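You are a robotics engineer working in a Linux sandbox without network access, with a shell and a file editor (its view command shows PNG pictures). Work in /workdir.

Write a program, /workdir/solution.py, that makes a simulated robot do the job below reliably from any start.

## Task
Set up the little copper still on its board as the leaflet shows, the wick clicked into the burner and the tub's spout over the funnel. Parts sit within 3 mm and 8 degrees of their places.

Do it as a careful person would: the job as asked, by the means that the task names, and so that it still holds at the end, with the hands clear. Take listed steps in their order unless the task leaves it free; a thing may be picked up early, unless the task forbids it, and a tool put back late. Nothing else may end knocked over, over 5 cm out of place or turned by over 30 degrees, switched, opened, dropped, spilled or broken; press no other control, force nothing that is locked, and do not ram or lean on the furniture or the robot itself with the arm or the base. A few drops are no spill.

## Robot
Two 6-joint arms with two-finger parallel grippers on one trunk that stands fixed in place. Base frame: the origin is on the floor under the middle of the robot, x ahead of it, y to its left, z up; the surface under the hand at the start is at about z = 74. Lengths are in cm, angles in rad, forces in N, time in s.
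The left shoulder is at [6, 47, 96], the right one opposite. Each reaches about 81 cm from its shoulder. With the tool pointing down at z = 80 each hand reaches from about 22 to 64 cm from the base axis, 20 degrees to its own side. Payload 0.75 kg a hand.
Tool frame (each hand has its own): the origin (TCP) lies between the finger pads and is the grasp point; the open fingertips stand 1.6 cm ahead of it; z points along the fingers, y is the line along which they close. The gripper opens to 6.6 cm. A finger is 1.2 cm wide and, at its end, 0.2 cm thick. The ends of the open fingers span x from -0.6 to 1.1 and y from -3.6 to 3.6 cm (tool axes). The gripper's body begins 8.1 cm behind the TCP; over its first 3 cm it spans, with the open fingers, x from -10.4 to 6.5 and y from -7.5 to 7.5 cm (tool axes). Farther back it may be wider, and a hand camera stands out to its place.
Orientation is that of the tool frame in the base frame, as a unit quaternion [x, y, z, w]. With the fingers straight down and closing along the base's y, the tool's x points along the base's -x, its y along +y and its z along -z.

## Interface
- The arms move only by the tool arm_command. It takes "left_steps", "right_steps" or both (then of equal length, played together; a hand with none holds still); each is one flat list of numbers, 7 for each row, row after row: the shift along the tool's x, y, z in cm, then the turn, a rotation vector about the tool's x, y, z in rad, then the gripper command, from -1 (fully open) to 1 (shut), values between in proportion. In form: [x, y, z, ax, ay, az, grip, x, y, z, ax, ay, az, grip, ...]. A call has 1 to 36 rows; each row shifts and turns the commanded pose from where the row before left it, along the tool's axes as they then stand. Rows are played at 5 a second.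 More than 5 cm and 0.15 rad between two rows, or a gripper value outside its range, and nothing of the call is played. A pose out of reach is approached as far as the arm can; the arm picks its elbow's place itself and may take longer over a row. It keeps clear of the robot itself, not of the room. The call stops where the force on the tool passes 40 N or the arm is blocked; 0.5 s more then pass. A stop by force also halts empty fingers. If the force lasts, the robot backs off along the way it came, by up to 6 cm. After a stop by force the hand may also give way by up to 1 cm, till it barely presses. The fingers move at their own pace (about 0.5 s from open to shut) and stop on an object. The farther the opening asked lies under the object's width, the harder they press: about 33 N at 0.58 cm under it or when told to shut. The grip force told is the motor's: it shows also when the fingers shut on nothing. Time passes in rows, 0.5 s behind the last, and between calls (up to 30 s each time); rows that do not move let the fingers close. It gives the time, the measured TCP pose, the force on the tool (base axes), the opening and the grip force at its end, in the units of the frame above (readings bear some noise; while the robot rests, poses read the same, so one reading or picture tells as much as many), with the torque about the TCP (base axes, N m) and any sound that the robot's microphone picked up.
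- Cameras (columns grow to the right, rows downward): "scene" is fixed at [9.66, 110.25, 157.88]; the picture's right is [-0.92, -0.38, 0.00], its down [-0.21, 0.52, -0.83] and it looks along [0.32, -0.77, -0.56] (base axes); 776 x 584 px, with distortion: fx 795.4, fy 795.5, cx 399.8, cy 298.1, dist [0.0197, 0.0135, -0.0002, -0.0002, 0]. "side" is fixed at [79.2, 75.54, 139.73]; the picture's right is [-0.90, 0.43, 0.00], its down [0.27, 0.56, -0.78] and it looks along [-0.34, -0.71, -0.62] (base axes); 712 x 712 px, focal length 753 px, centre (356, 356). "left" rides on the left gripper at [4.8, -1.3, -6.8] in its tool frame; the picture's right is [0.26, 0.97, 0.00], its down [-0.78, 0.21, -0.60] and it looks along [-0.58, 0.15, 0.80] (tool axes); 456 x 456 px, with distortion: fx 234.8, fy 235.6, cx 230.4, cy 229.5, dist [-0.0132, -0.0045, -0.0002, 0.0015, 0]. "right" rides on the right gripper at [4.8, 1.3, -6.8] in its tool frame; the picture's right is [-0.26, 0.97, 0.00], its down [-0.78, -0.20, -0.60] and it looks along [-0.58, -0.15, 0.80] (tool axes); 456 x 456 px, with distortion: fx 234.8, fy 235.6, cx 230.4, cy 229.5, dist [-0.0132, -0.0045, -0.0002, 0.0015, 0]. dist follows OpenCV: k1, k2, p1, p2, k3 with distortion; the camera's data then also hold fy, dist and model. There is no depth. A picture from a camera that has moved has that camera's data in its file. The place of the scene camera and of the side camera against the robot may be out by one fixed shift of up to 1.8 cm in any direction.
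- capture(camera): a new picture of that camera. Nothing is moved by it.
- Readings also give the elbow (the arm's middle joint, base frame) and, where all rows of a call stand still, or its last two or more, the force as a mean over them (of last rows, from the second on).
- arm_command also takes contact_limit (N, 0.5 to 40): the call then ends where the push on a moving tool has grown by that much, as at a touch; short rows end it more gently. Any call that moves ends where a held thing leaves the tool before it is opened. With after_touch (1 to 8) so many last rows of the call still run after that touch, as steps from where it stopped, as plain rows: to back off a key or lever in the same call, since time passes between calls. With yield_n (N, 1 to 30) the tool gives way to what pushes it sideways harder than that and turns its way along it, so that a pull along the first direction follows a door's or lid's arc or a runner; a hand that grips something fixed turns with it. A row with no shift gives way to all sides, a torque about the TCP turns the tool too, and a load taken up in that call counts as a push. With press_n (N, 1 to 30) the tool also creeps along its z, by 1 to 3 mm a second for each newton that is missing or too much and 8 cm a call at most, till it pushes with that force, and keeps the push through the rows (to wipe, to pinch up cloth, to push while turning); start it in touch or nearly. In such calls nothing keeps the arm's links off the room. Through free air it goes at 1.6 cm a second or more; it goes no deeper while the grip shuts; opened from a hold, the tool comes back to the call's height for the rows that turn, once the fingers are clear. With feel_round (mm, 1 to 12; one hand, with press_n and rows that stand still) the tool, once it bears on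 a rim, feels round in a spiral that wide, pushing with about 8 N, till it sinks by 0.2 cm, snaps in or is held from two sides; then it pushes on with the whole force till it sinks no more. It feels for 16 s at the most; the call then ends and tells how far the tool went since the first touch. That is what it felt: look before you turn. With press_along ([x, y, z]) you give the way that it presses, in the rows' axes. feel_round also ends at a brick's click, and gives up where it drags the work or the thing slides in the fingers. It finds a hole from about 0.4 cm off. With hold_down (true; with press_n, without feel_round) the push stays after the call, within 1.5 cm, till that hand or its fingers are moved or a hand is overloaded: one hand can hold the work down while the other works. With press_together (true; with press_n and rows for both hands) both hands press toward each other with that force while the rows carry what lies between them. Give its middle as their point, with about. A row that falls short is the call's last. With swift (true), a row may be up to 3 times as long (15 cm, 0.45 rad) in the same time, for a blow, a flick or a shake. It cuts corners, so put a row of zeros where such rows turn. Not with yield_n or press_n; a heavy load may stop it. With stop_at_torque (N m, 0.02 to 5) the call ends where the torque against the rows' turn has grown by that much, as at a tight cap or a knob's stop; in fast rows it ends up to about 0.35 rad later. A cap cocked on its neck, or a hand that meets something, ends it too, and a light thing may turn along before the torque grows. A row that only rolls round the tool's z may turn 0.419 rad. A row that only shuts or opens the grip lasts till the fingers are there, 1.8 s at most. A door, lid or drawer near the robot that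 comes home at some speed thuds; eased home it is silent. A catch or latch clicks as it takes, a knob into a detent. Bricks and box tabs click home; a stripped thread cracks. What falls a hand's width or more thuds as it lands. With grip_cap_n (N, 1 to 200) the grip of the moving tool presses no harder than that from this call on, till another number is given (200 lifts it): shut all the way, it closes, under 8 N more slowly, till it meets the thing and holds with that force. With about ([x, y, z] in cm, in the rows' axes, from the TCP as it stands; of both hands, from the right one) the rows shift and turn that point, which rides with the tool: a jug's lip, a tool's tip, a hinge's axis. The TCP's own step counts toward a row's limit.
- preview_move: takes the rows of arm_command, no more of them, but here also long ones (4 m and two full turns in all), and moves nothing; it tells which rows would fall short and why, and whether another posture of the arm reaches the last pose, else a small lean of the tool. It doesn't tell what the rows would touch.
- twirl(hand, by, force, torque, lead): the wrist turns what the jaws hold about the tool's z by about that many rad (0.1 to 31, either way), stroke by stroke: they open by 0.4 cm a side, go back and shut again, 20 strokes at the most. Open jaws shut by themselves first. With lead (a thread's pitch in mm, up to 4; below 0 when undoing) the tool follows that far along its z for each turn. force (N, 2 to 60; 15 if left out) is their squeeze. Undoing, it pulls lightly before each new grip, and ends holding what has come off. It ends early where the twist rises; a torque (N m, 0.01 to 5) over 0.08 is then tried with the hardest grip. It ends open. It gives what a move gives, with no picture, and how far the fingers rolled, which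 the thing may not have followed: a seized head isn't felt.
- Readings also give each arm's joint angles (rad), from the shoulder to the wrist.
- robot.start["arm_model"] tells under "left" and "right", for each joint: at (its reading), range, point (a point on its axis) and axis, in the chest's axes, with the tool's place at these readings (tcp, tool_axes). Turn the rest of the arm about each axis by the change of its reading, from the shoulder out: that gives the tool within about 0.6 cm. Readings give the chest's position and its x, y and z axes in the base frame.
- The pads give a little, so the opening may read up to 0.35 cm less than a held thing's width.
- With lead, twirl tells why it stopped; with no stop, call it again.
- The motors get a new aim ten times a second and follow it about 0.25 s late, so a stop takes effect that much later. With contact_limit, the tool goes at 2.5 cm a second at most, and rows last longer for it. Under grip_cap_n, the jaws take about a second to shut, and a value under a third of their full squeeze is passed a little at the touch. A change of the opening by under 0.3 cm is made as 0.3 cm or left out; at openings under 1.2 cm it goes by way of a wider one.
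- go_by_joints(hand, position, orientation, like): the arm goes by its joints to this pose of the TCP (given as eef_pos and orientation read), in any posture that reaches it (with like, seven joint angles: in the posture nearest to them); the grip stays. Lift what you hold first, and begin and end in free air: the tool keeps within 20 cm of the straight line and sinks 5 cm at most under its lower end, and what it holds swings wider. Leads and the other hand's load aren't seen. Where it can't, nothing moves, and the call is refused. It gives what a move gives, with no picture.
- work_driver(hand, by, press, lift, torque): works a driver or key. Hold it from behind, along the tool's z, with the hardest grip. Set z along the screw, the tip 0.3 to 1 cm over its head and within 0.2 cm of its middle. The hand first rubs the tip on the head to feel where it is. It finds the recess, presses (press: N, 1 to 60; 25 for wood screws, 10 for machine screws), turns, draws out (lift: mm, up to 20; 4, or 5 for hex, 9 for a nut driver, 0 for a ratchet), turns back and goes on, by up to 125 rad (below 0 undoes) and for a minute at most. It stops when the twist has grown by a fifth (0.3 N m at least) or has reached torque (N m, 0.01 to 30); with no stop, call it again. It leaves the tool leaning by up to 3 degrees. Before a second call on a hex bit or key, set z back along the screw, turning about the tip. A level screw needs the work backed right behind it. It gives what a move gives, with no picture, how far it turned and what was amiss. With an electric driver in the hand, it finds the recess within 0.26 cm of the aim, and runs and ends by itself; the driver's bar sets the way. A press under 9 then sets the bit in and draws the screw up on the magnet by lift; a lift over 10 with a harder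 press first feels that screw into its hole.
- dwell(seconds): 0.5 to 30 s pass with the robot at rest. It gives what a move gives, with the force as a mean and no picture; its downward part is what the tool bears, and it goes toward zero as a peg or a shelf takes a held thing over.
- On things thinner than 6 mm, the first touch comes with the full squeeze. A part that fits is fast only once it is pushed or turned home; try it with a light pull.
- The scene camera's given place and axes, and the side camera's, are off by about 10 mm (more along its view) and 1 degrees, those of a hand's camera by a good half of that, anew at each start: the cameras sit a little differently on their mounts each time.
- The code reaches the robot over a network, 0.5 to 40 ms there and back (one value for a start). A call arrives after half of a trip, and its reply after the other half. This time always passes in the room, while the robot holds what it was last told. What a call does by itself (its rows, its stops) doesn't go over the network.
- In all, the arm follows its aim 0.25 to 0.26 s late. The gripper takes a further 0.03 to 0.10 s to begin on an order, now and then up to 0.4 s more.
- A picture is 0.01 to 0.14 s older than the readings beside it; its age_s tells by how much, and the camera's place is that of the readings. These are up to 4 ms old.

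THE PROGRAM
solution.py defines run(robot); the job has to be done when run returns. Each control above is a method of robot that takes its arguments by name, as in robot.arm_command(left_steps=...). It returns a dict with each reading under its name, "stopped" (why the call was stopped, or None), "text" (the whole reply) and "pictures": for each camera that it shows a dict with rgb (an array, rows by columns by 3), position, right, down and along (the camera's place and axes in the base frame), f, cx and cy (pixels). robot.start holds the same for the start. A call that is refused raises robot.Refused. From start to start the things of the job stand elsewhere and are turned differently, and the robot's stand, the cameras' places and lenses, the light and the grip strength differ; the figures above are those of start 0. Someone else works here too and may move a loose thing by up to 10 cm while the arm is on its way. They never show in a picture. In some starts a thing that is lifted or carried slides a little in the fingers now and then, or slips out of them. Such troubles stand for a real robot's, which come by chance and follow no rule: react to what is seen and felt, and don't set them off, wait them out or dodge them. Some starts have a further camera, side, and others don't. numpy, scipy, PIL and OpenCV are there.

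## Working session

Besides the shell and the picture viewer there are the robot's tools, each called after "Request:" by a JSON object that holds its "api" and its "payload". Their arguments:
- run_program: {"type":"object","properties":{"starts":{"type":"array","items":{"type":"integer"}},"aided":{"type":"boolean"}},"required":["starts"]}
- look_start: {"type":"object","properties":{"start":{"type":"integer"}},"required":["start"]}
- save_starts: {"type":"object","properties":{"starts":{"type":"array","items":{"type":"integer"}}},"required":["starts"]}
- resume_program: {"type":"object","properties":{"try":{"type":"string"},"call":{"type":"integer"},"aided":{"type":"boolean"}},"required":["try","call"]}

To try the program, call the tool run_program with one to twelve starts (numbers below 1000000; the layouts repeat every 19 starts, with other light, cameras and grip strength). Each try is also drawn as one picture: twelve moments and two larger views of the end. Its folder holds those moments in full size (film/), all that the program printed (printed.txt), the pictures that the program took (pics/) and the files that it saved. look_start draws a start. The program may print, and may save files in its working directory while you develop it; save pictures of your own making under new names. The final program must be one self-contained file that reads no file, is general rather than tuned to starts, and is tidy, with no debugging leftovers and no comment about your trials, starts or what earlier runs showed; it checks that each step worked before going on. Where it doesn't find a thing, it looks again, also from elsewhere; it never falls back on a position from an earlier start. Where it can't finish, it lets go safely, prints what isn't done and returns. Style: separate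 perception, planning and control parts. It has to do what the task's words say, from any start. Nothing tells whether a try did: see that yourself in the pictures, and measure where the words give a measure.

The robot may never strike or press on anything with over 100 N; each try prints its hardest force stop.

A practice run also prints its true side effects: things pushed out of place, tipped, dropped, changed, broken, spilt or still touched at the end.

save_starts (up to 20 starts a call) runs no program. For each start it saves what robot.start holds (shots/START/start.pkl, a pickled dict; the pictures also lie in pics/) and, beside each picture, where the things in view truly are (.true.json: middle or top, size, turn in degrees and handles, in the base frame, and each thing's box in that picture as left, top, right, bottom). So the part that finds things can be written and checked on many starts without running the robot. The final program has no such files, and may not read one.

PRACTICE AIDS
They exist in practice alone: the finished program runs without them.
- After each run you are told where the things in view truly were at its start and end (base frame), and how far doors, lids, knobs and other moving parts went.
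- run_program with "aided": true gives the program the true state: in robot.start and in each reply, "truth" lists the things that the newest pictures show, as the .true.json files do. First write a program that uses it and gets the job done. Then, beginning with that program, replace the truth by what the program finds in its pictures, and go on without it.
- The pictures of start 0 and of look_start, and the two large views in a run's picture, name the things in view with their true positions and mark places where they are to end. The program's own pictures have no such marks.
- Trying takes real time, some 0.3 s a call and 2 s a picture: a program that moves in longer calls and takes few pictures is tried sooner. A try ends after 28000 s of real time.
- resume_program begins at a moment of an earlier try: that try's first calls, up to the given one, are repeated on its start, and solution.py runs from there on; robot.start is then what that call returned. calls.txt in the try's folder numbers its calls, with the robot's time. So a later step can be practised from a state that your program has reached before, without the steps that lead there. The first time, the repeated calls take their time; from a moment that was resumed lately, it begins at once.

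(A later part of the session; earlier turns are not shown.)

```bash
cd /workdir; cat src/i_plans.py
```

```text
# =====================================================================================
# Planning: how to hold a part, where to set it down on the way, and from where to look
# =====================================================================================

HOVER = 2.5
PITCHES = np.multiply.outer([1, -1], [0.1, 10, 20, 28, 36, 44, 52, 60, 75, 90, 105, 120, 140, 160]).ravel() * DEG
TURNS = np.arange(0, 360, 10) * DEG
FAIR_COST = 6.5


def seat_pose(belief, seat):
    """Where a seat is now; the tub's points along the board, and the pipe's lies between its two sockets."""
    place = belief.pose(seat.base) @ seat.place
    if seat is SEATS["tub"]:
        return pose(place[:3, 3], belief.pose("board")[:3, :3])
    if seat is SEATS["pipe"]:
        short, long = apply(belief.pose("helmet"), (0, 0, 2.51)), apply(belief.pose("coil"), (0, 0, 7.21))
        return pose((short + long) / 2, rot_z(heading(long - short)))
    return place


def misplacement(name, goal, place):
    """The shift and the turn that would bring a part to a goal; a round part may be turned anyhow about its axis."""
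    if name in KEYED:
        return difference(goal, place)
    return np.r_[goal[:3, 3] - place[:3, 3], rot_log(rot_onto(goal[:3, 2], place[:3, 2]))]


def seat_error(belief, name, seat):
    return misplacement(name, seat_pose(belief, seat), belief.pose(name))


def sits_on(belief, name, seat):
    error = seat_error(belief, name, seat)
    return (np.linalg.norm(error[:2]) < 0.35 and -0.35 - seat.early < error[2] < 0.35
            and np.linalg.norm(error[3:]) < 6 * DEG)


def likely_poses(belief, name):
    """Where a lost thing may well be: in the holder, where it was last seen, or on its seat if it was lost there."""
    poses = [belief.pose("holder") @ IN_HOLDER[name]] if name in IN_HOLDER else []
    if name in belief.shape:
        poses.append(belief.pose(name))
        if name in SEATS and np.linalg.norm(seat_error(belief, name, SEATS[name])[:2]) < 2:
            poses.append(seat_pose(belief, SEATS[name]))
    return poses


def foreseen(belief, name):
    """The belief as it will be when this part's turn has come."""
    belief = belief.branch()
    for earlier, seat in takewhile(lambda item: item[0] != name, SEATS.items()):
        belief.add_thing(earlier, seat_pose(belief, seat))
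    return belief


def pull_to_plan(belief, name):
    """A small shift from a part's seat toward its place on the board, so that the seats' play does not add up."""
    offset = (seat_pose(foreseen(belief, name), SEATS[name]) - seat_pose(belief, SEATS[name]))[:3, 3] * (1, 1, 0)
    return unit(offset) * min(0.5 * np.linalg.norm(offset), 0.05)


class Site:
    """A pose of a part, and how well hands get at it there.

    depth is how far the part sits in its base, and rise is how far over the site a hand starts its way down.
    """

    def __init__(self, belief, name, place, depth=0.0, hold=None):
        self.name, self.place, self.belief, self.hold = name, place, belief.branch(), hold or HOLDS[name]
        self.belief.add_thing(name, place)
        self.opening = self.hold.release_opening if depth else self.hold.approach_opening
        self.way = place[:3, 2] if self.hold.wall else UP
        self.rise = max(CRUISE - apply(place, part_points(name))[:, 2].min(), depth + HOVER + 1) + HOVER * (1 - self.way[2])

    def before(self, tools, distance):
        """Tool poses on the way to these: a hand comes from above, but gets at a wall along the part's axis."""
        return shifted(tools, min(distance, HOVER) * self.way + max(distance - HOVER, 0) * UP)

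    def rate(self, side, tools, eased=False):
        """What each tool pose costs, and its joints; eased limits are for a part that is in the hand already."""
        space = Space(self.belief, side, skip=[self.name])
        levels = [space.linkage.solve(self.before(tools, distance)) for distance in (0, self.rise / 2, self.rise)]
        room = space.linkage.room(np.array(levels)).min(0)
        fair = ((space.linkage.room(np.array(levels), eased).min(0) > 0.03) & (np.abs(levels[0] - levels[2]).max(1) < 1.3)
                & (tools[:, 2, 2] < -0.3) & (np.abs(tools[:, 2, 1]) < 0.35 + 0.2 * eased))
        spare, least = np.where(fair, 1.0, -1.0), -0.1 * eased
        checks = [(space, joints) for joints in levels]
        if not upright(self.place) and not eased:
            checks += [(Space(self.belief, side), space.linkage.solve(self.before(tools, gap))) for gap in (1.2, 2.5, 4.5)]
        for space, joints in checks:
            free = spare > least
            if free.any():
                spare[free] = np.minimum(spare[free], space.clearance(joints[free], self.opening))
        lean = np.arctan2(-tools[:, 2, 0], -tools[:, 2, 2])
        stretch = np.maximum(1.15 - np.minimum(levels[0][:, 2], levels[2][:, 2]), 0)
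        cost = (6 * np.maximum(0.45 - spare, 0) + 12 * np.maximum(0.28 - room, 0) + (1 + 3 * (self.name in KEYED)) * stretch
                + 8 * np.abs(tools[:, 2, 1]) + 0.15 * (levels[0][:, 3] ** 2 + levels[0][:, 5] ** 2)
                + ((lean - self.hold.lean) / 0.6) ** 2)
        return np.where(spare > least, cost, np.inf), levels[0]

    @cached_property
    def grips(self):
        """Tool poses by pitch, wall and bearing; then their costs and their joints, for each hand."""
        tools = self.place @ part_grips(self.hold)
        costs, joints = zip(*[self.rate(side, tools.reshape(-1, 4, 4)) for side in SIDES])
        costs = np.reshape(costs, (2, *tools.shape[:3])) + grip_costs(self.name, self.hold)
        for failed in self.belief.failed_grips.get(self.name, ()):
            costs += 0.8 * (np.linalg.norm((tools - failed)[..., :3, :] * (1, 1, 1, 0.1), axis=(-1, -2)) < 0.6)
        return tools, costs, np.reshape(joints, (*costs.shape, 6))

    @property
    def least_cost(self):
        return self.grips[1].min()

    @property
    def best_side(self):
        return SIDES[self.grips[1].reshape(2, -1).min(1).argmin()]


@dataclass
class Column:
    """A hand's way down to a tool pose at which it holds a part at a site."""
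    side: str
    tool: np.ndarray
    site: Site

    def postures(self, belief):
        """From the top to the bottom."""
        tools = [self.site.before(self.tool, share * self.site.rise) for share in (1, 0.5, 0)]
        return belief.linkage(self.side).solve(np.array(tools))

    def tool_now(self, belief):
        """The tool pose for the same hold on the part as it is now believed to be."""
        name, planned = self.site.name, self.site.place
        return nudged(planned, misplacement(name, belief.pose(name), planned)) @ inverse(planned) @ self.tool


def seat_site(belief, name, seat, hold=None):
    return Site(belief, name, shifted(seat_pose(belief, seat), seat.early * UP), seat.depth, hold)


@cache
def part_grips(hold):
    """Tool poses in a part's frame: by pitch, by skew or by the wall that is taken, and by bearing."""
    pitch, wall, skew, bearing = grid(PITCHES, (-1, 1) if hold.wall else (0,), hold.skews, TURNS).T
    axes = rot_z(bearing) @ rot_about(0, skew) @ tool_axes(0, pitch)
    height = hold.tip + hold.reach * np.abs(np.cos(pitch)) + 0.5 * np.abs(np.sin(pitch))
    contact = (hold.x, 0, 0) + np.outer(height, UP) + hold.radius * wall[:, None] * axes[..., 1]
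    return pose(contact - axes @ (0.19, 0, 1.6 - hold.reach), axes).reshape(len(PITCHES), -1, len(TURNS), 4, 4)


@cache
def grip_costs(name, hold):
    """A skewed grip costs a little; one in which the hand does not keep clear of the part itself is ruled out."""
    grips = part_grips(hold)
    points, signs, pads = hand_points("left")
    points = apply(grips.reshape(-1, 4, 4), points + np.outer(signs, (0, hold.width / 2 + 0.3, 0)))
    near = np.linalg.norm(points, axis=-1) < 13
    gaps = np.full(near.shape, np.inf)
    gaps[near] = np.min([solid.distance(apply(inverse(solid.place), points[near])) for solid in SHAPES[name]], axis=0)
    skew = np.arcsin(np.clip(grips[..., 2, 1], -1, 1))
    return np.where((gaps > pads).all(1).reshape(skew.shape), np.abs(np.sin(2 * skew)) + 0.5 * np.abs(skew), np.inf)


def best_transfer(start, goal):
    """The cost and the column of the cheapest grip that suits both sites; a round part may turn on the way."""
    (tools, first, joints), (_, second, later) = start.grips, goal.grips
    costs = first[..., None] + second[..., None, :] + 0.4 * effort(joints[..., None, :], later[..., None, :, :])
    if start.name in KEYED:
        costs = np.where(np.eye(len(TURNS), dtype=bool), costs, np.inf)
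    side, *grip, _ = np.unravel_index(costs.argmin(), costs.shape)
    return costs.min(), Column(SIDES[side], tools[tuple(grip)], start)


def plan_press(belief):
    """The column down which the fingertips come onto the wick's collar, astride of its thin top."""
    site = Site(belief, "wick", belief.pose("wick"), hold=WICK_ASTRIDE)
    tools, costs, _ = site.grips
    if np.isinf(costs.min()):
        raise Trouble("no hand can press the wick")
    side, *grip = np.unravel_index(costs.argmin(), costs.shape)
    return Column(SIDES[side], tools[tuple(grip)], site)


def plan_drop(belief, name, hold, seat):
    """The column down which a held part goes onto a seat, as it lies in the hand now."""
    side, site = belief.parent[name], seat_site(belief, name, seat, hold)
    if seat.base is None:
        site = Site(belief, name, shifted(site.place, 0.25 * UP), hold=hold)
    tools = site.place @ pose(rotation=rot_z(TURNS[:1] if name in KEYED else TURNS)) @ inverse(belief.value[name])
    costs, joints = site.rate(side, tools, eased=True)
    costs += 0.4 * effort(joints, belief.joints[side])
    if np.isinf(costs.min()):
        raise Trouble(f"the {name} cannot be set down there as it is held")
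    return Column(side, tools[costs.argmin()], site)


def free_spots(beliefs, name, sides, count):
    """Bare places on the table, those first that lie handy for these arms."""
    taken = np.vstack([apply(belief.pose(other), part_points(other))[:, :2] for belief in beliefs
                       for other in belief.things() if other != name and belief.root(other) not in SIDES])
    spots = grid(np.arange(28.0, 66, 2), np.arange(-46.0, 56, 2))
    gap = cKDTree(taken).query(spots)[0] - np.linalg.norm(part_points(name)[:, :2], axis=1).max()
    spots, gap = spots[gap > 1], gap[gap > 1]
    cost = 0.7 * np.maximum(7 - gap, 0) + 0.02 * np.linalg.norm(spots - beliefs[0].pose(name)[:2, 3], axis=1)
    for side in sides:
        cost += np.maximum(np.abs(np.linalg.norm(spots - Linkage.nominal(side).base[:2, 3], axis=1) - 42) - 7, 0) / 4
    return thinned(spots[np.argsort(cost)], 5)[:count]


def table_seats(beliefs, name, sides, attitude):
    """Free places on the table for a part that is tilted like this, turned every way about the upright."""
    turns = TURNS[:1] if upright(attitude) and name not in KEYED else TURNS[::4]
    rest = on_table(name, attitude[None, :3, :3])[0]
    return [Seat(None, pose((*spot, 0), rot_z(turn)) @ rest) for spot in free_spots(beliefs, name, sides, 8) for turn in turns]


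def standing_seats(beliefs, name, sides):
    """Seats on which a part can wait upright."""
    if name == "pipe":
        return [seat for seat in PIPE_ASKEW if all(has_room(belief, name, seat) for belief in beliefs)]
    post = [THERMOMETER_POST] * (name == "thermometer" and not sits_on(beliefs[0], name, THERMOMETER_POST))
    return [] if name == "wick" else post + table_seats(beliefs, name, sides, pose())


def lying_seats(beliefs, name, sides):
    return table_seats(beliefs, name, sides, min(resting_poses(name), key=lambda rest: abs(rest[2, 2] - 0.2)))


def has_room(belief, name, seat):
    points = apply(seat_pose(belief, seat), part_points(name))
    obstacles = Space(belief, "left", skip=[name, seat.base]).obstacles
    return points[:, 0].min() > 26 and spare_room(points[None], np.ones(len(points)), obstacles)[0] > 0


def plan_refuge(belief, name, hold):
    """A free place on which a held part can be set down: standing, lying, or else just as it hangs in the hand."""
    where = [belief], name, [belief.parent[name]]
    for seat in standing_seats(*where) + lying_seats(*where) + table_seats(*where, belief.pose(name)):
        with suppress(Trouble):
            plan_drop(belief, name, hold, seat)
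            return seat
    raise Trouble(f"there is no place to set the {name} down")


@dataclass
class Move:
    """A part is taken at the foot of a column, and brought to a seat."""
    name: str
    column: Column
    seat: Seat


def present_site(belief, name):
    """Where a part is now; the wick is taken anyhow if its collar is hard to get at."""
    site = Site(belief, name, belief.pose(name))
    return Site(belief, name, site.place, hold=WICK_ANYHOW) if name == "wick" and site.least_cost > 3 else site


def best_stop(start, goals, seats, then, to_beat, suits=lambda site: True):
    """The move to that one of the seats from which the part gets on to a goal most easily, if it beats a cost."""
    belief, name, move = start.belief, start.name, None
    for seat in seats if np.isfinite(start.least_cost) else ():
        later = seat_site(then, name, seat)
        second = min(best_transfer(later, goal)[0] for goal in goals)
        if 1 + second < to_beat:
            stop = seat_site(belief, name, seat, start.hold)
            first, column = best_transfer(start, stop)
            if 1 + first < to_beat and suits(stop):
                to_beat, move = 1 + max(first, second), Move(name, column, seat)
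        if to_beat < FAIR_COST - 1:
            break
    return move


def plan_stopover(belief, then, name, to_beat, suits=lambda site: True):
    """A move to a place from which the part gets to its own seat more easily, once things stand as in then."""
    start, goal = present_site(belief, name), seat_site(then, name, SEATS[name])
    where = [belief, then], name, {start.best_side, goal.best_side}
    seats = standing_seats(*where) + ([] if start.place[2, 2] > 0.9 else lying_seats(*where))
    return best_stop(start, [goal], seats, then, to_beat, suits)


def plan_righting(belief, name):
    """A move that gets a fallen part onto its foot, if need be aslant, or else lays it so that the next move can."""
    start = present_site(belief, name)
    where = [belief], name, [start.best_side]
    seats = standing_seats(*where)[:18]
    if name in ROCKS_UPRIGHT:
        seats += table_seats(*where, pose(rotation=rot_y(20 * DEG)))[:27]
    stands = [seat_site(belief, name, seat) for seat in seats]
    for seat, stand in zip(seats, stands):
        cost, column = best_transfer(start, stand)
        if cost < 2 * FAIR_COST:
            return Move(name, column, seat)
    return best_stop(start, stands, lying_seats(*where), belief, np.inf) if stands else None


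def plan_unblocking(belief, name, others):
    """A move for one of the other parts that keeps the hands from this one."""
    def freed(belief):
        return present_site(belief, name).least_cost < 5

    for other in sorted(others, key=lambda other: np.linalg.norm(belief.pose(other) - belief.pose(name), axis=0)[3])[:3]:
        without = belief.branch()
        without.forget(other)
        if freed(without):
            move = plan_stopover(belief, foreseen(belief, other), other, np.inf, lambda site: freed(site.belief))
            if move:
                return move
    return None


def plan_clearing(belief, names):
    """A move for one of these later parts, if the growing still would wall it in."""
    for name in names:
        place, then = belief.pose(name), foreseen(belief, name)
        if name not in ("pipe", "wick") and np.linalg.norm(place[:2, 3] - belief.pose("board")[:2, 3]) < 30:
            later = Site(then, name, place).least_cost
            if later > 3.5 and later > Site(belief, name, place).least_cost + 1.5:
                move = plan_stopover(belief, then, name, later + 2)
                if move:
                    return move
    return None


def plan_move(belief, todo):
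    """The next move on the way to seating the first of these parts."""
    name, *later = todo
    move = plan_clearing(belief, later)
    if move:
        return move
    cost, column = best_transfer(Site(belief, name, belief.pose(name)), seat_site(belief, name, SEATS[name]))
    move = plan_stopover(belief, belief, name, cost) if cost > FAIR_COST else None
    if move is None and np.isinf(cost):
        move = None if upright(belief.pose(name)) else plan_righting(belief, name)
        move = move or plan_unblocking(belief, name, later)
        if move is None:
            raise Trouble(f"no hand can bring the {name} to its place")
    return move or Move(name, column, SEATS[name])


def plan_view(belief, side, target, subjects, busy=(), across=None, distance=20.0):
    """Joints at which the hand's camera has a free, slanting view of a point, best at a right angle to across.

    busy lists the postures of the other arm that must stay free; in the last one it may hide the point.
    """
    dice, linkage, mount = np.random.default_rng(0), belief.linkage(side), belief.value[side, "camera"][:3, 3]
    bearing, pitch, aside, stretch = dice.uniform((-np.pi, -0.1, 0.15, 0.8), (np.pi, 0.9, 0.55, 1.7), (6000, 4)).T
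    axes = tool_axes(bearing, pitch)
    sights = np.einsum("nij,nj->ni", axes, unit(np.c_[-np.sin(aside), np.full(6000, -mount[1] / 9), np.cos(aside)]))
    eyes = target - distance * stretch[:, None] * sights
    joints = linkage.solve(pose(eyes - axes @ mount, axes))
    room = linkage.room(joints)
    costs = (6 * (stretch - 0.9) ** 2 + ((np.arcsin(-sights[:, 2]) - 0.55) / 0.3) ** 2 + 8 * np.maximum(0.3 - room, 0)
             + 0.15 * (joints[:, 3] ** 2 + joints[:, 5] ** 2) + 0.5 * effort(joints, belief.joints[side]))
    if across is not None:
        costs += 4 * np.cos(heading(sights) - heading(across)) ** 2
    costs[(room < 0.06) | (eyes[:, 2] < CRUISE + 3)] = np.inf
    space, seen = Space(belief, side, busy), belief.branch()
    if len(busy):
        seen.joints[other_side(side)] = busy[-1]
    solids = [(solid, place @ solid.place) for name, (shape, place) in seen.bodies().items()
              if name not in subjects and name[0] != side for solid in shape]
    points = target + grid(*[(-1.5, 0, 1.5)] * 2, (0, 1))
    best, chosen = np.inf, None
    for batch in np.argsort(costs)[:min(480, np.isfinite(costs).sum()) // 24 * 24].reshape(-1, 24):
        if costs[batch[0]] > best:
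            break
        for index in batch[space.clearance(joints[batch], OPEN, floor=CRUISE - 1.5) > 0.8]:
            if costs[index] < best:
                offsets = points - eyes[index]
                hidden = cast(solids, eyes[index], unit(offsets))[0] < np.linalg.norm(offsets, axis=1) - 2.5
                best, chosen = min((best, chosen), (costs[index] + 10 * hidden.mean(), index), key=lambda pair: pair[0])
    return None if chosen is None else joints[chosen]


class Survey:
    """Chooses views from above, each of which shows as much as it can of what has not been seen well."""

    SPOTS = grid(np.arange(26.0, 72, 2.5), np.arange(-47.0, 64, 2.5), [TABLE + 1.5])

    def __init__(self, seed=0):
        self.seen, self.dice = np.zeros(len(self.SPOTS)), np.random.default_rng(seed)

    def sight(self, belief, side):
        """How well the hand's camera sees each spot, from 0 to 1."""
        view = belief.pose((side, "camera"))
        local, rays = apply(inverse(view), self.SPOTS), self.SPOTS - view[:3, 3]
        ranges = np.linalg.norm(rays, axis=1)
        plain = (np.abs(local[:, :2]) < 0.9 * local[:, 2:]).all(1) & (ranges < 60)
        solids = [(solid, place @ solid.place) for name, (shape, place) in belief.bodies().items()
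                  if name != (side, "palm") for solid in shape]
        plain[plain] = cast(solids, view[:3, 3], unit(rays[plain]))[0] > ranges[plain]
        wide = cv2.blur(plain.reshape(len(np.unique(self.SPOTS[:, 0])), -1).astype(float), (3, 3)).ravel()
        return wide ** 3 * np.minimum(40 / ranges, 1) ** 2

    def note(self, belief, side):
        self.seen += self.sight(belief, side)

    def next_view(self, belief, side):
        """The joints and the opening for the next picture, or None."""
        x, y, z, bearing, pitch = self.dice.uniform((32, 4, 100, -0.8, -0.3), (52, 56, 108, 0.8, 0.45), (150, 5)).T
        space, trial = Space(belief, side, [belief.joints[other_side(side)]]), belief.branch()
        postures = space.linkage.solve(pose(np.c_[x, -space.linkage.sign * y, z], tool_axes(bearing, pitch)))
        postures = postures[(space.linkage.room(postures) > 0.05) & (space.clearance(postures, OPEN) > 1.5)][:60]

        def worth(view):
            trial.move_arm(side, *view)
            return self.sight(trial, side) @ np.exp(-1.5 * self.seen) * (1 - 0.1 * effort(view[0], belief.joints[side]))

        return max(zip(postures, self.dice.choice([1.0, 3.5, OPEN], len(postures))), key=worth, default=None)
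```

```bash
cd /workdir; cat src/j_arm.py src/k_rig.py src/h_space.py
```

```text
# =====================================================================================
# Control: driving the soft joints
# =====================================================================================


def grip_for(opening):
    return float(np.clip(1 - 2 * opening / OPEN, -1, 1))


class Arm:
    """Plays moves as rows of arm_command, leading each joint by the lag that its friction causes."""

    ROW_SHIFT, ROW_TURN = 4.6, 0.14
    BAND = np.array([2.5, 20, 8, 3, 3, 3]) * 1e-3
    BACK_OFF = np.array([14, 0, 28, 0, 0, 0]) * 1e-3

    def __init__(self, robot, side):
        self.robot, self.side, self.linkage = robot, side, Linkage.nominal(side)
        self.grip, self.way, self.aim_known = -1.0, np.zeros(6), False
        self.sag = np.array([0, -10, 0, 0, 0, 0]) * 1e-3
        self.take(robot.start)
        self.aim = self.linkage.tool(self.joints - self.lag(self.joints, 0))

    def take(self, reply):
        self.reply = reply
        rough = self.linkage.tool(np.array(reply[self.side + "_joint angles"])[[0, 1, 3, 4, 5, 6]])
        self.joints = self.linkage.solve(pose(reply[self.side + "_eef_pos"], rough[:3, :3]))
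        self.width = reply[self.side + "_gripper_width"]

    @property
    def tool(self):
        return self.linkage.tool(self.joints)

    @property
    def aim_joints(self):
        return self.linkage.solve(self.aim)

    def lag(self, joints, way):
        """How far from its aim each joint comes to rest, after moving this way."""
        stretch = 30 * (np.sin(joints[..., 1] + Linkage.BEND) + np.sin(joints[..., 1] + joints[..., 2]))
        return self.sag - way * self.BAND + np.multiply.outer(stretch, [0, 0.0007, 0, 0, 0, 0])

    def restate_aim(self):
        """Tells the robot its aim outright, since rows count from an aim that a stop may have changed."""
        self.aim_known = False
        with suppress(self.robot.Refused):
            self.take(self.robot.go_by_joints(hand=self.side, position=self.aim[:3, 3].tolist(),
                                              orientation=Rotation.from_matrix(self.aim[:3, :3]).as_quat().tolist(),
                                              like=np.insert(self.aim_joints, 2, 0).tolist()))
            self.aim_known = True

    def rows_through(self, aims):
        rows = []
        for aim in aims:
            step = inverse(self.aim) @ aim
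            shift, turn = step[:3, 3].round(2), rot_log(step[:3, :3]).round(5)
            rows.append([*shift.tolist(), *turn.tolist(), self.grip])
            self.aim = self.aim @ pose(shift, rot_exp(turn))
        return rows

    def rows_to(self, joints, pace=1.0):
        start = self.aim_joints
        for count in range(1, 400):
            aims = self.linkage.tool(np.linspace(start, joints, count + 1))
            steps = inverse(aims[:-1]) @ aims[1:]
            if max(np.linalg.norm(steps[:, :3, 3], axis=1).max() / self.ROW_SHIFT,
                   np.linalg.norm(rot_log(steps[:, :3, :3]), axis=1).max() / self.ROW_TURN) < pace:
                break
        return self.rows_through(aims[1:])

    def send(self, rows, **options):
        for first in range(0, len(rows), 36):
            steps = [number for row in rows[first:first + 36] for number in row]
            self.take(self.robot.arm_command(**{self.side + "_steps": steps}, **options))
            if self.reply["stopped"] or "out of reach" in self.reply["text"]:
                reason = self.reply["stopped"] or "out of reach"
                self.way = np.zeros(6)
                self.aim = self.linkage.tool(self.joints - self.lag(self.joints, 0))
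                self.restate_aim()
                raise Trouble(f"the {self.side} arm stopped: {reason}")
        if not self.aim_known:
            self.restate_aim()

    def follow(self, path, pace=1.0):
        """Moves the joints' readings along a path through free air."""
        path = np.array(path)
        steps = np.diff(np.r_[[self.joints], path], axis=0)
        ways = np.clip(steps / (0.25 * self.BAND), -1, 1)
        self.send([row for aim in path - self.lag(path, ways) for row in self.rows_to(aim, pace)])
        self.way = ways[-1]
        surprise = self.joints - self.aim_joints - self.lag(self.joints, self.way)
        self.sag = self.sag + np.abs(self.way) * [0.3, 0.7, 0.7, 0.2, 0.2, 0.2] * surprise

    def inch(self, step, tip=(0, 0, 0), tolerance=0.045):
        """A short, exact step of a point on the tool. The big joints always end going one way, so their lag cancels."""
        goal = nudged(self.tool, step)
        wrists = self.linkage.frames(np.array([self.joints - self.BACK_OFF, self.joints]))[4][:, :3, 3]
        back = wrists[0] - wrists[1]
        if step[3:].any() or step[2] > 0.15 or self.way[:3].min() < 1:
            self.follow(self.linkage.solve(shifted(goal, [0.5 * back + 0.8 * UP, 0 * UP])))
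        for gain in (1, 0.8, 0.6, 0.6, 0.6):
            error = apply(goal, tip) - apply(self.tool, tip)
            if np.linalg.norm(error[:2]) < tolerance and error[2] > -0.15:
                break
            aim = shifted(self.aim, np.r_[gain * error[:2], min(error[2], 0)])
            self.send(self.rows_through(shifted(aim, [back, back, 0 * UP])))

    def slide(self, shift, **options):
        """Goes on slowly without turning, as down into a hole. The first joint loses its lead, or it would creep on."""
        waist = self.linkage.sign * np.cross(UP, self.tool[:3, 3] - self.linkage.base[:3, 3])
        shift = shift - 0.5 * self.way[0] * self.BAND[0] * waist
        self.way[0] = 0
        count = int(np.linalg.norm(shift) / 0.35) + 1
        self.send(self.rows_through(shifted(self.aim, np.linspace(0, shift, count + 1)[1:])), **options)

    def press_until_click(self, most=33.0):
        """Pushes straight down, harder and harder, and lets off again; tells whether a click was heard."""
        aim, spot, clicked = self.aim, self.tool[:2, 3], False
        for _ in range(20):
            self.slide(np.r_[0.8 * (spot - self.tool[:2, 3]), -0.34])
            clicked = any(line.startswith("heard") and ("snap" in line or "click" in line)
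                          for line in self.reply["text"].splitlines())
            if clicked or np.linalg.norm(self.reply[self.side + "_contact_force"]) > most:
                break
        self.slide(aim[:3, 3] + UP - self.aim[:3, 3])
        self.way = np.zeros(6)
        return clicked

    def set_opening(self, opening, force=200.0):
        self.grip = grip_for(opening)
        self.send([[0, 0, 0, 0, 0, 0, self.grip]], grip_cap_n=force)

# =====================================================================================
# Control: both arms with their cameras, moving about and looking
# =====================================================================================

ALIKE = ("thermometer", "sieve", "funnel")


class Rig:
    def __init__(self, robot):
        self.robot, self.belief, self.mounts = robot, Belief(), {}
        self.arms = {side: Arm(robot, side) for side in SIDES}
        self.doubted, self.searches = set(), -1
        for side, arm in self.arms.items():
            self.mounts[side] = inverse(arm.linkage.tool(arm.joints)) @ Picture(side, robot.start["pictures"][side]).told
            self.belief.add_arm(side, arm.joints, self.mounts[side])
            with self.moving(side):
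                arm.restate_aim()

    @contextmanager
    def moving(self, side):
        """Lends out an arm, and tells the belief afterwards where it has got to."""
        try:
            yield self.arms[side]
        finally:
            self.belief.move_arm(side, self.arms[side].joints, self.arms[side].width)

    def held(self, side):
        return next((name for name in self.belief.things() if self.belief.parent[name] == side), None)

    def picture(self, side):
        """The camera's told pose gives the joints more finely than their own readings do."""
        picture = Picture(side, self.robot.capture(camera=side)["pictures"][side])
        with self.moving(side) as arm:
            arm.joints = arm.linkage.solve(picture.told @ inverse(self.mounts[side]))
        picture.arms = {name: (arm.joints, arm.width) for name, arm in self.arms.items()}
        return picture

    def look(self, sides, watched):
        """Updates the belief from these cameras; returns each thing's best score."""
        scores = track(self.belief, [self.picture(side) for side in sides], watched)
        self.doubted = {name for name in self.doubted | set(scores)
                        if scores.get(name, 0) < (SURE if name in self.doubted else 0.5)}
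        return scores

    def glide(self, side, tool, pace=0.5):
        """Moves the tool along a straight line, as far as the arm reaches."""
        linkage, start = self.belief.linkage(side), self.belief.pose(side)
        step = difference(tool, start)
        path = linkage.solve(nudged(start, np.linspace(0, step, int(np.linalg.norm(step) / 2.5) + 2)[1:]))
        path = list(takewhile(lambda joints: linkage.room(joints, eased=True) > -0.03, path))
        if path:
            with self.moving(side) as arm:
                arm.follow(path, pace)

    def rise(self, side, least=0.0):
        """Lifts a hand, and what it holds, straight up out of the things around it."""
        space, tool, width = Space(self.belief, side), self.belief.pose(side), self.arms[side].width
        heights = max(least, CRUISE - space.lowest(self.belief.joints[side][None], width)[0]) + np.arange(10)
        spare = space.clearance(space.linkage.solve(shifted(tool, np.outer(heights, UP))), width)
        height = heights[np.argmax(spare >= min(0.4, spare.max()))]
        if height > 0.8:
            self.glide(side, shifted(tool, height * UP))

    def travel(self, side, postures, opening=None):
        """Goes to the first of these postures; the other arm makes way if it is near any of them."""
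        other = other_side(side)
        self.rise(side)
        if Space(self.belief, side).crowded(postures, self.belief.joints[other]):
            self.park(other)
        try:
            self._route(side, postures[0], opening)
        except NoWay:
            self.park(other)
            self._route(side, postures[0], opening)

    def _route(self, side, goal, opening):
        space = Space(self.belief, side, [self.belief.joints[other_side(side)]])
        with self.moving(side) as arm:
            path = space.route(arm.joints, goal, max(arm.width, opening or 0))
            if opening is not None:
                arm.grip = grip_for(opening)
            arm.follow(path, 0.7)

    def park(self, side):
        linkage = self.arms[side].linkage
        joints = linkage.solve(pose((30, -40 * linkage.sign, 103), tool_axes(0, 0.1)))
        if effort(joints, self.arms[side].joints) > 0.05:
            self.rise(side)
            self._route(side, joints, None)

    def take_view(self, side, target, subjects, **wishes):
        """Brings a free hand's camera to a view of a point; tells whether there is one."""
        busy = [self.belief.joints[other_side(side)], *wishes.pop("busy", [])]
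        joints = None if self.held(side) else plan_view(self.belief, side, target, subjects, busy, **wishes)
        if joints is None:
            return False
        try:
            self.rise(side)
            self._route(side, joints, OPEN)
        except NoWay:
            return False
        return True

    def new_survey(self):
        """Each search gets views of its own."""
        self.searches += 1
        return Survey(self.searches)

    def survey(self, plan, count=5):
        """Pictures of the table from above, by the free hands."""
        pictures = []
        for side in (side for side in SIDES if not self.held(side)):
            self.park(other_side(side))
            for _ in range(count):
                view = plan.next_view(self.belief, side)
                if view:
                    self.travel(side, view[0][None], view[1])
                    pictures.append(self.picture(side))
                    plan.note(self.belief, side)
        return pictures

    def vantages(self, name, distance):
        """Brings a camera to one side of a thing, then to another; yields the hand whose camera is there."""
        target, across, count = self.belief.pose(name)[:3, 3], None, 0
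        sides = sorted(SIDES, key=lambda side: np.linalg.norm(Linkage.nominal(side).base[:3, 3] - target))
        for side in (sides[0], sides[0], sides[1], sides[1]):
            if count < 2 and not self.held(side):
                self.park(other_side(side))
                if self.take_view(side, target, [name], across=across, distance=distance):
                    across, count = target - self.belief.pose((side, "camera"))[:3, 3], count + 1
                    yield side

    def still_there(self, name):
        """Whether a closer look shows a thing about where it is believed to be."""
        return any(self.look([side], [name]).get(name, 0) > 0.6 for side in self.vantages(name, 20))

    def search(self, pictures, names, **options):
        """Looks for things in earlier pictures; returns those that were not found."""
        found = find_things(self.belief, pictures, {name: likely_poses(self.belief, name) for name in names}, **options)
        for side, arm in self.arms.items():
            self.belief.move_arm(side, arm.joints, arm.width)
        self.doubted -= set(found)
        return [name for name in names if name not in found]

    def find_lost(self, names):
        """Finds those of these things again that are in doubt and stand on the table; returns them."""
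        lost = [name for name in names if name in self.doubted and self.belief.parent.get(name) is None]
        for name in lost:
            self.find_again(name)
        return lost

    def find_again(self, name):
        """Looks for a thing where it was last seen, then around there, then all over the table."""
        pictures, plan = [], self.new_survey()
        for distance in (16, 28) if name in self.belief.shape else ():
            pictures += [self.picture(side) for side in self.vantages(name, distance)]
            if pictures and not self.search(pictures, [name], tipped=True, nearby=True):
                return
        for _ in range(2):
            if not self.search(self.survey(plan, 4), [name], tipped=True):
                return
        raise Trouble(f"the {name} is not to be found")

# =====================================================================================
# Planning: free space and routes through it
# =====================================================================================

CRUISE = TABLE + 10.5


def other_side(side):
    return SIDES[side == "left"]


@cache
def hand_points(side):
    """Points on a shut hand, which finger each moves with, and the room it needs: more, the farther from the tips."""
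    found = []
    for sign, shape in [(0, PALMS[side]), *FINGERS.items()]:
        points = skin_of(shape, 0.3)
        points = points[np.argsort(-points[:, 2], kind="stable")]
        points = thinned(points, np.clip(0.3 + 0.17 * (1.6 - points[:, 2]), 0.3, 1.9))
        found.append(np.c_[points, np.full(len(points), sign), np.clip(0.11 * (1.6 - points[:, 2]), 0.1, 1.4)])
    table = np.vstack(found)
    return table[:, :3], table[:, 3], table[:, 4]


@cache
def part_points(name):
    return skin_of(SHAPES[name], 0.9)


def spare_room(points, pads, obstacles):
    """For each set of points: how much farther they are from the obstacles than need be, up to 2 cm."""
    flat, pads = points.reshape(-1, 3), np.tile(pads, len(points))
    spare = np.full(len(flat), 2.0)
    squares = (flat ** 2).sum(1)
    for shape, place, margin in obstacles:
        middles = np.array([apply(place @ solid.place, solid.middle) for solid in shape])
        centre = middles[0]
        reach = (np.linalg.norm(middles - centre, axis=1) + [solid.reach for solid in shape]).max()
        close = np.flatnonzero(squares - 2 * flat @ centre + centre @ centre < (reach + margin + pads + 2) ** 2)
        for solid, middle in zip(shape, middles):
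            near = close[np.linalg.norm(flat[close] - middle, axis=1) < solid.reach + margin + pads[close] + spare[close]]
            if len(near):
                distance = solid.distance(apply(inverse(place @ solid.place), flat[near]))
                spare[near] = np.minimum(spare[near], distance - pads[near] - margin)
    return spare.reshape(len(points), -1).min(1)


class Space:
    """The room around one arm. The other arm is left out, unless its joints are listed in others."""

    ARM_MARGIN = 2.5

    def __init__(self, belief, side, others=(), skip=()):
        self.belief, self.side, self.linkage = belief, side, belief.linkage(side)
        self.load = [apply(belief.value[name], part_points(name)) for name in belief.things() if belief.parent[name] == side]
        self.obstacles = [(PLATFORM, pose(), 1.0)]
        self.obstacles += [(SHAPES[name], belief.pose(name), 1.5 * (name == "leaflet")) for name in belief.things()
                           if belief.root(name) not in SIDES and name not in skip]
        self.obstacles += [body for joints in others for body in self._other_arm(joints)]

    def _other_arm(self, joints):
        other, moved = other_side(self.side), self.belief.branch()
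        moved.joints[other] = joints
        return [(*body, self.ARM_MARGIN) for name, body in moved.bodies().items()
                if name[0] == other or moved.root(name) == other]

    def crowded(self, postures, other_joints):
        """Whether the other arm is in the way of any of these postures."""
        points, pads = self.points(postures, OPEN, True)
        return spare_room(points, pads, self._other_arm(other_joints)).min() < 0

    def points(self, joints, opening, loaded):
        """For each row of joints: points on the arm, and the room that each needs."""
        hand, signs, pads = hand_points(self.side)
        hand = np.vstack([hand + np.outer(signs, (0, opening / 2, 0))] + (self.load if loaded else []))
        frames = self.linkage.frames(joints)
        limb = np.outer(np.arange(0, 31, 3.0), UP)
        points = np.concatenate([apply(frames[5], hand), apply(frames[2], limb)], axis=1)
        return points, np.r_[pads, np.full(len(hand) - len(pads), 0.3), np.full(len(limb), 5.0)]

    def lowest(self, joints, opening, loaded=True):
        return self.points(joints, opening, loaded)[0][..., 2].min(1)

    def clearance(self, joints, opening, loaded=True, floor=TABLE):
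        """For each row of joints: the room to spare, up to 2 cm."""
        points, pads = self.points(joints, opening, loaded)
        over_table = (points[..., 2] - np.maximum(TABLE + pads, floor)).min(1)
        return np.minimum(spare_room(points, pads, self.obstacles), over_table)

    def route(self, start, goal, opening):
        """Waypoints from start to goal that keep above the loose things, and wide of the rest."""
        ends = np.array([start, goal])
        end_points = self.linkage.tool(ends)[:, :3, 3]
        end_spare = np.minimum(self.clearance(ends, opening, floor=CRUISE - 2), 1.5) - 0.2

        def spare(joints):
            away = np.linalg.norm(self.linkage.tool(joints)[:, None, :3, 3] - end_points, axis=-1)
            wanted = np.minimum((end_spare + 0.2 * away).min(1), 1.5)
            return self.clearance(joints, opening, floor=CRUISE - 2) - wanted

        @cache
        def passable(a, b):
            return spare(np.linspace(nodes[a], nodes[b], int(effort(nodes[a], nodes[b]) / 0.035) + 3)).min() > 0

        nodes = ends
        if passable(0, 1):
            return [goal]
        nodes = np.r_[ends, self._stations(start, goal, spare)]
        lengths = effort(nodes[:, None], nodes) + 0.25
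        for _ in range(250):
            before = dijkstra(lengths, indices=0, return_predecessors=True)[1]
            if before[1] < 0:
                break
            chain = [1]
            while chain[0]:
                chain.insert(0, before[chain[0]])
            blocked = next((pair for pair in zip(chain, chain[1:]) if not passable(*pair)), None)
            if blocked is None:
                return list(nodes[chain[1:]])
            lengths[blocked] = np.inf
        raise NoWay(f"no free way for the {self.side} arm")

    def _stations(self, start, goal, spare):
        """Free postures beside the straight way, mostly above it and nearer to the shoulder."""
        dice = np.random.default_rng(0)
        shares = np.clip(dice.uniform(-0.3, 1.3, (400, 1)), 0, 1)
        tools = self.linkage.tool(start + shares * (goal - start))
        inward = unit((self.linkage.base[:3, 3] - tools[:, :3, 3]) * (1, 1, 0))
        shifts = dice.uniform(0, 1, (400, 1)) * inward + np.outer(dice.uniform(-0.1, 1.2, 400), UP)
        joints = self.linkage.solve(shifted(tools, (shifts + 0.3 * dice.normal(size=(400, 3))) * dice.uniform(3, 22, (400, 1))))
        joints = joints[self.linkage.room(joints) > 0.02][:150]
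        return joints[spare(joints) > 0][:36] if len(joints) else joints


def effort(a, b):
    """A distance between postures."""
    return np.linalg.norm((a - b) * (1, 1, 0.8, 0.35, 0.4, 0.25), axis=-1)
```

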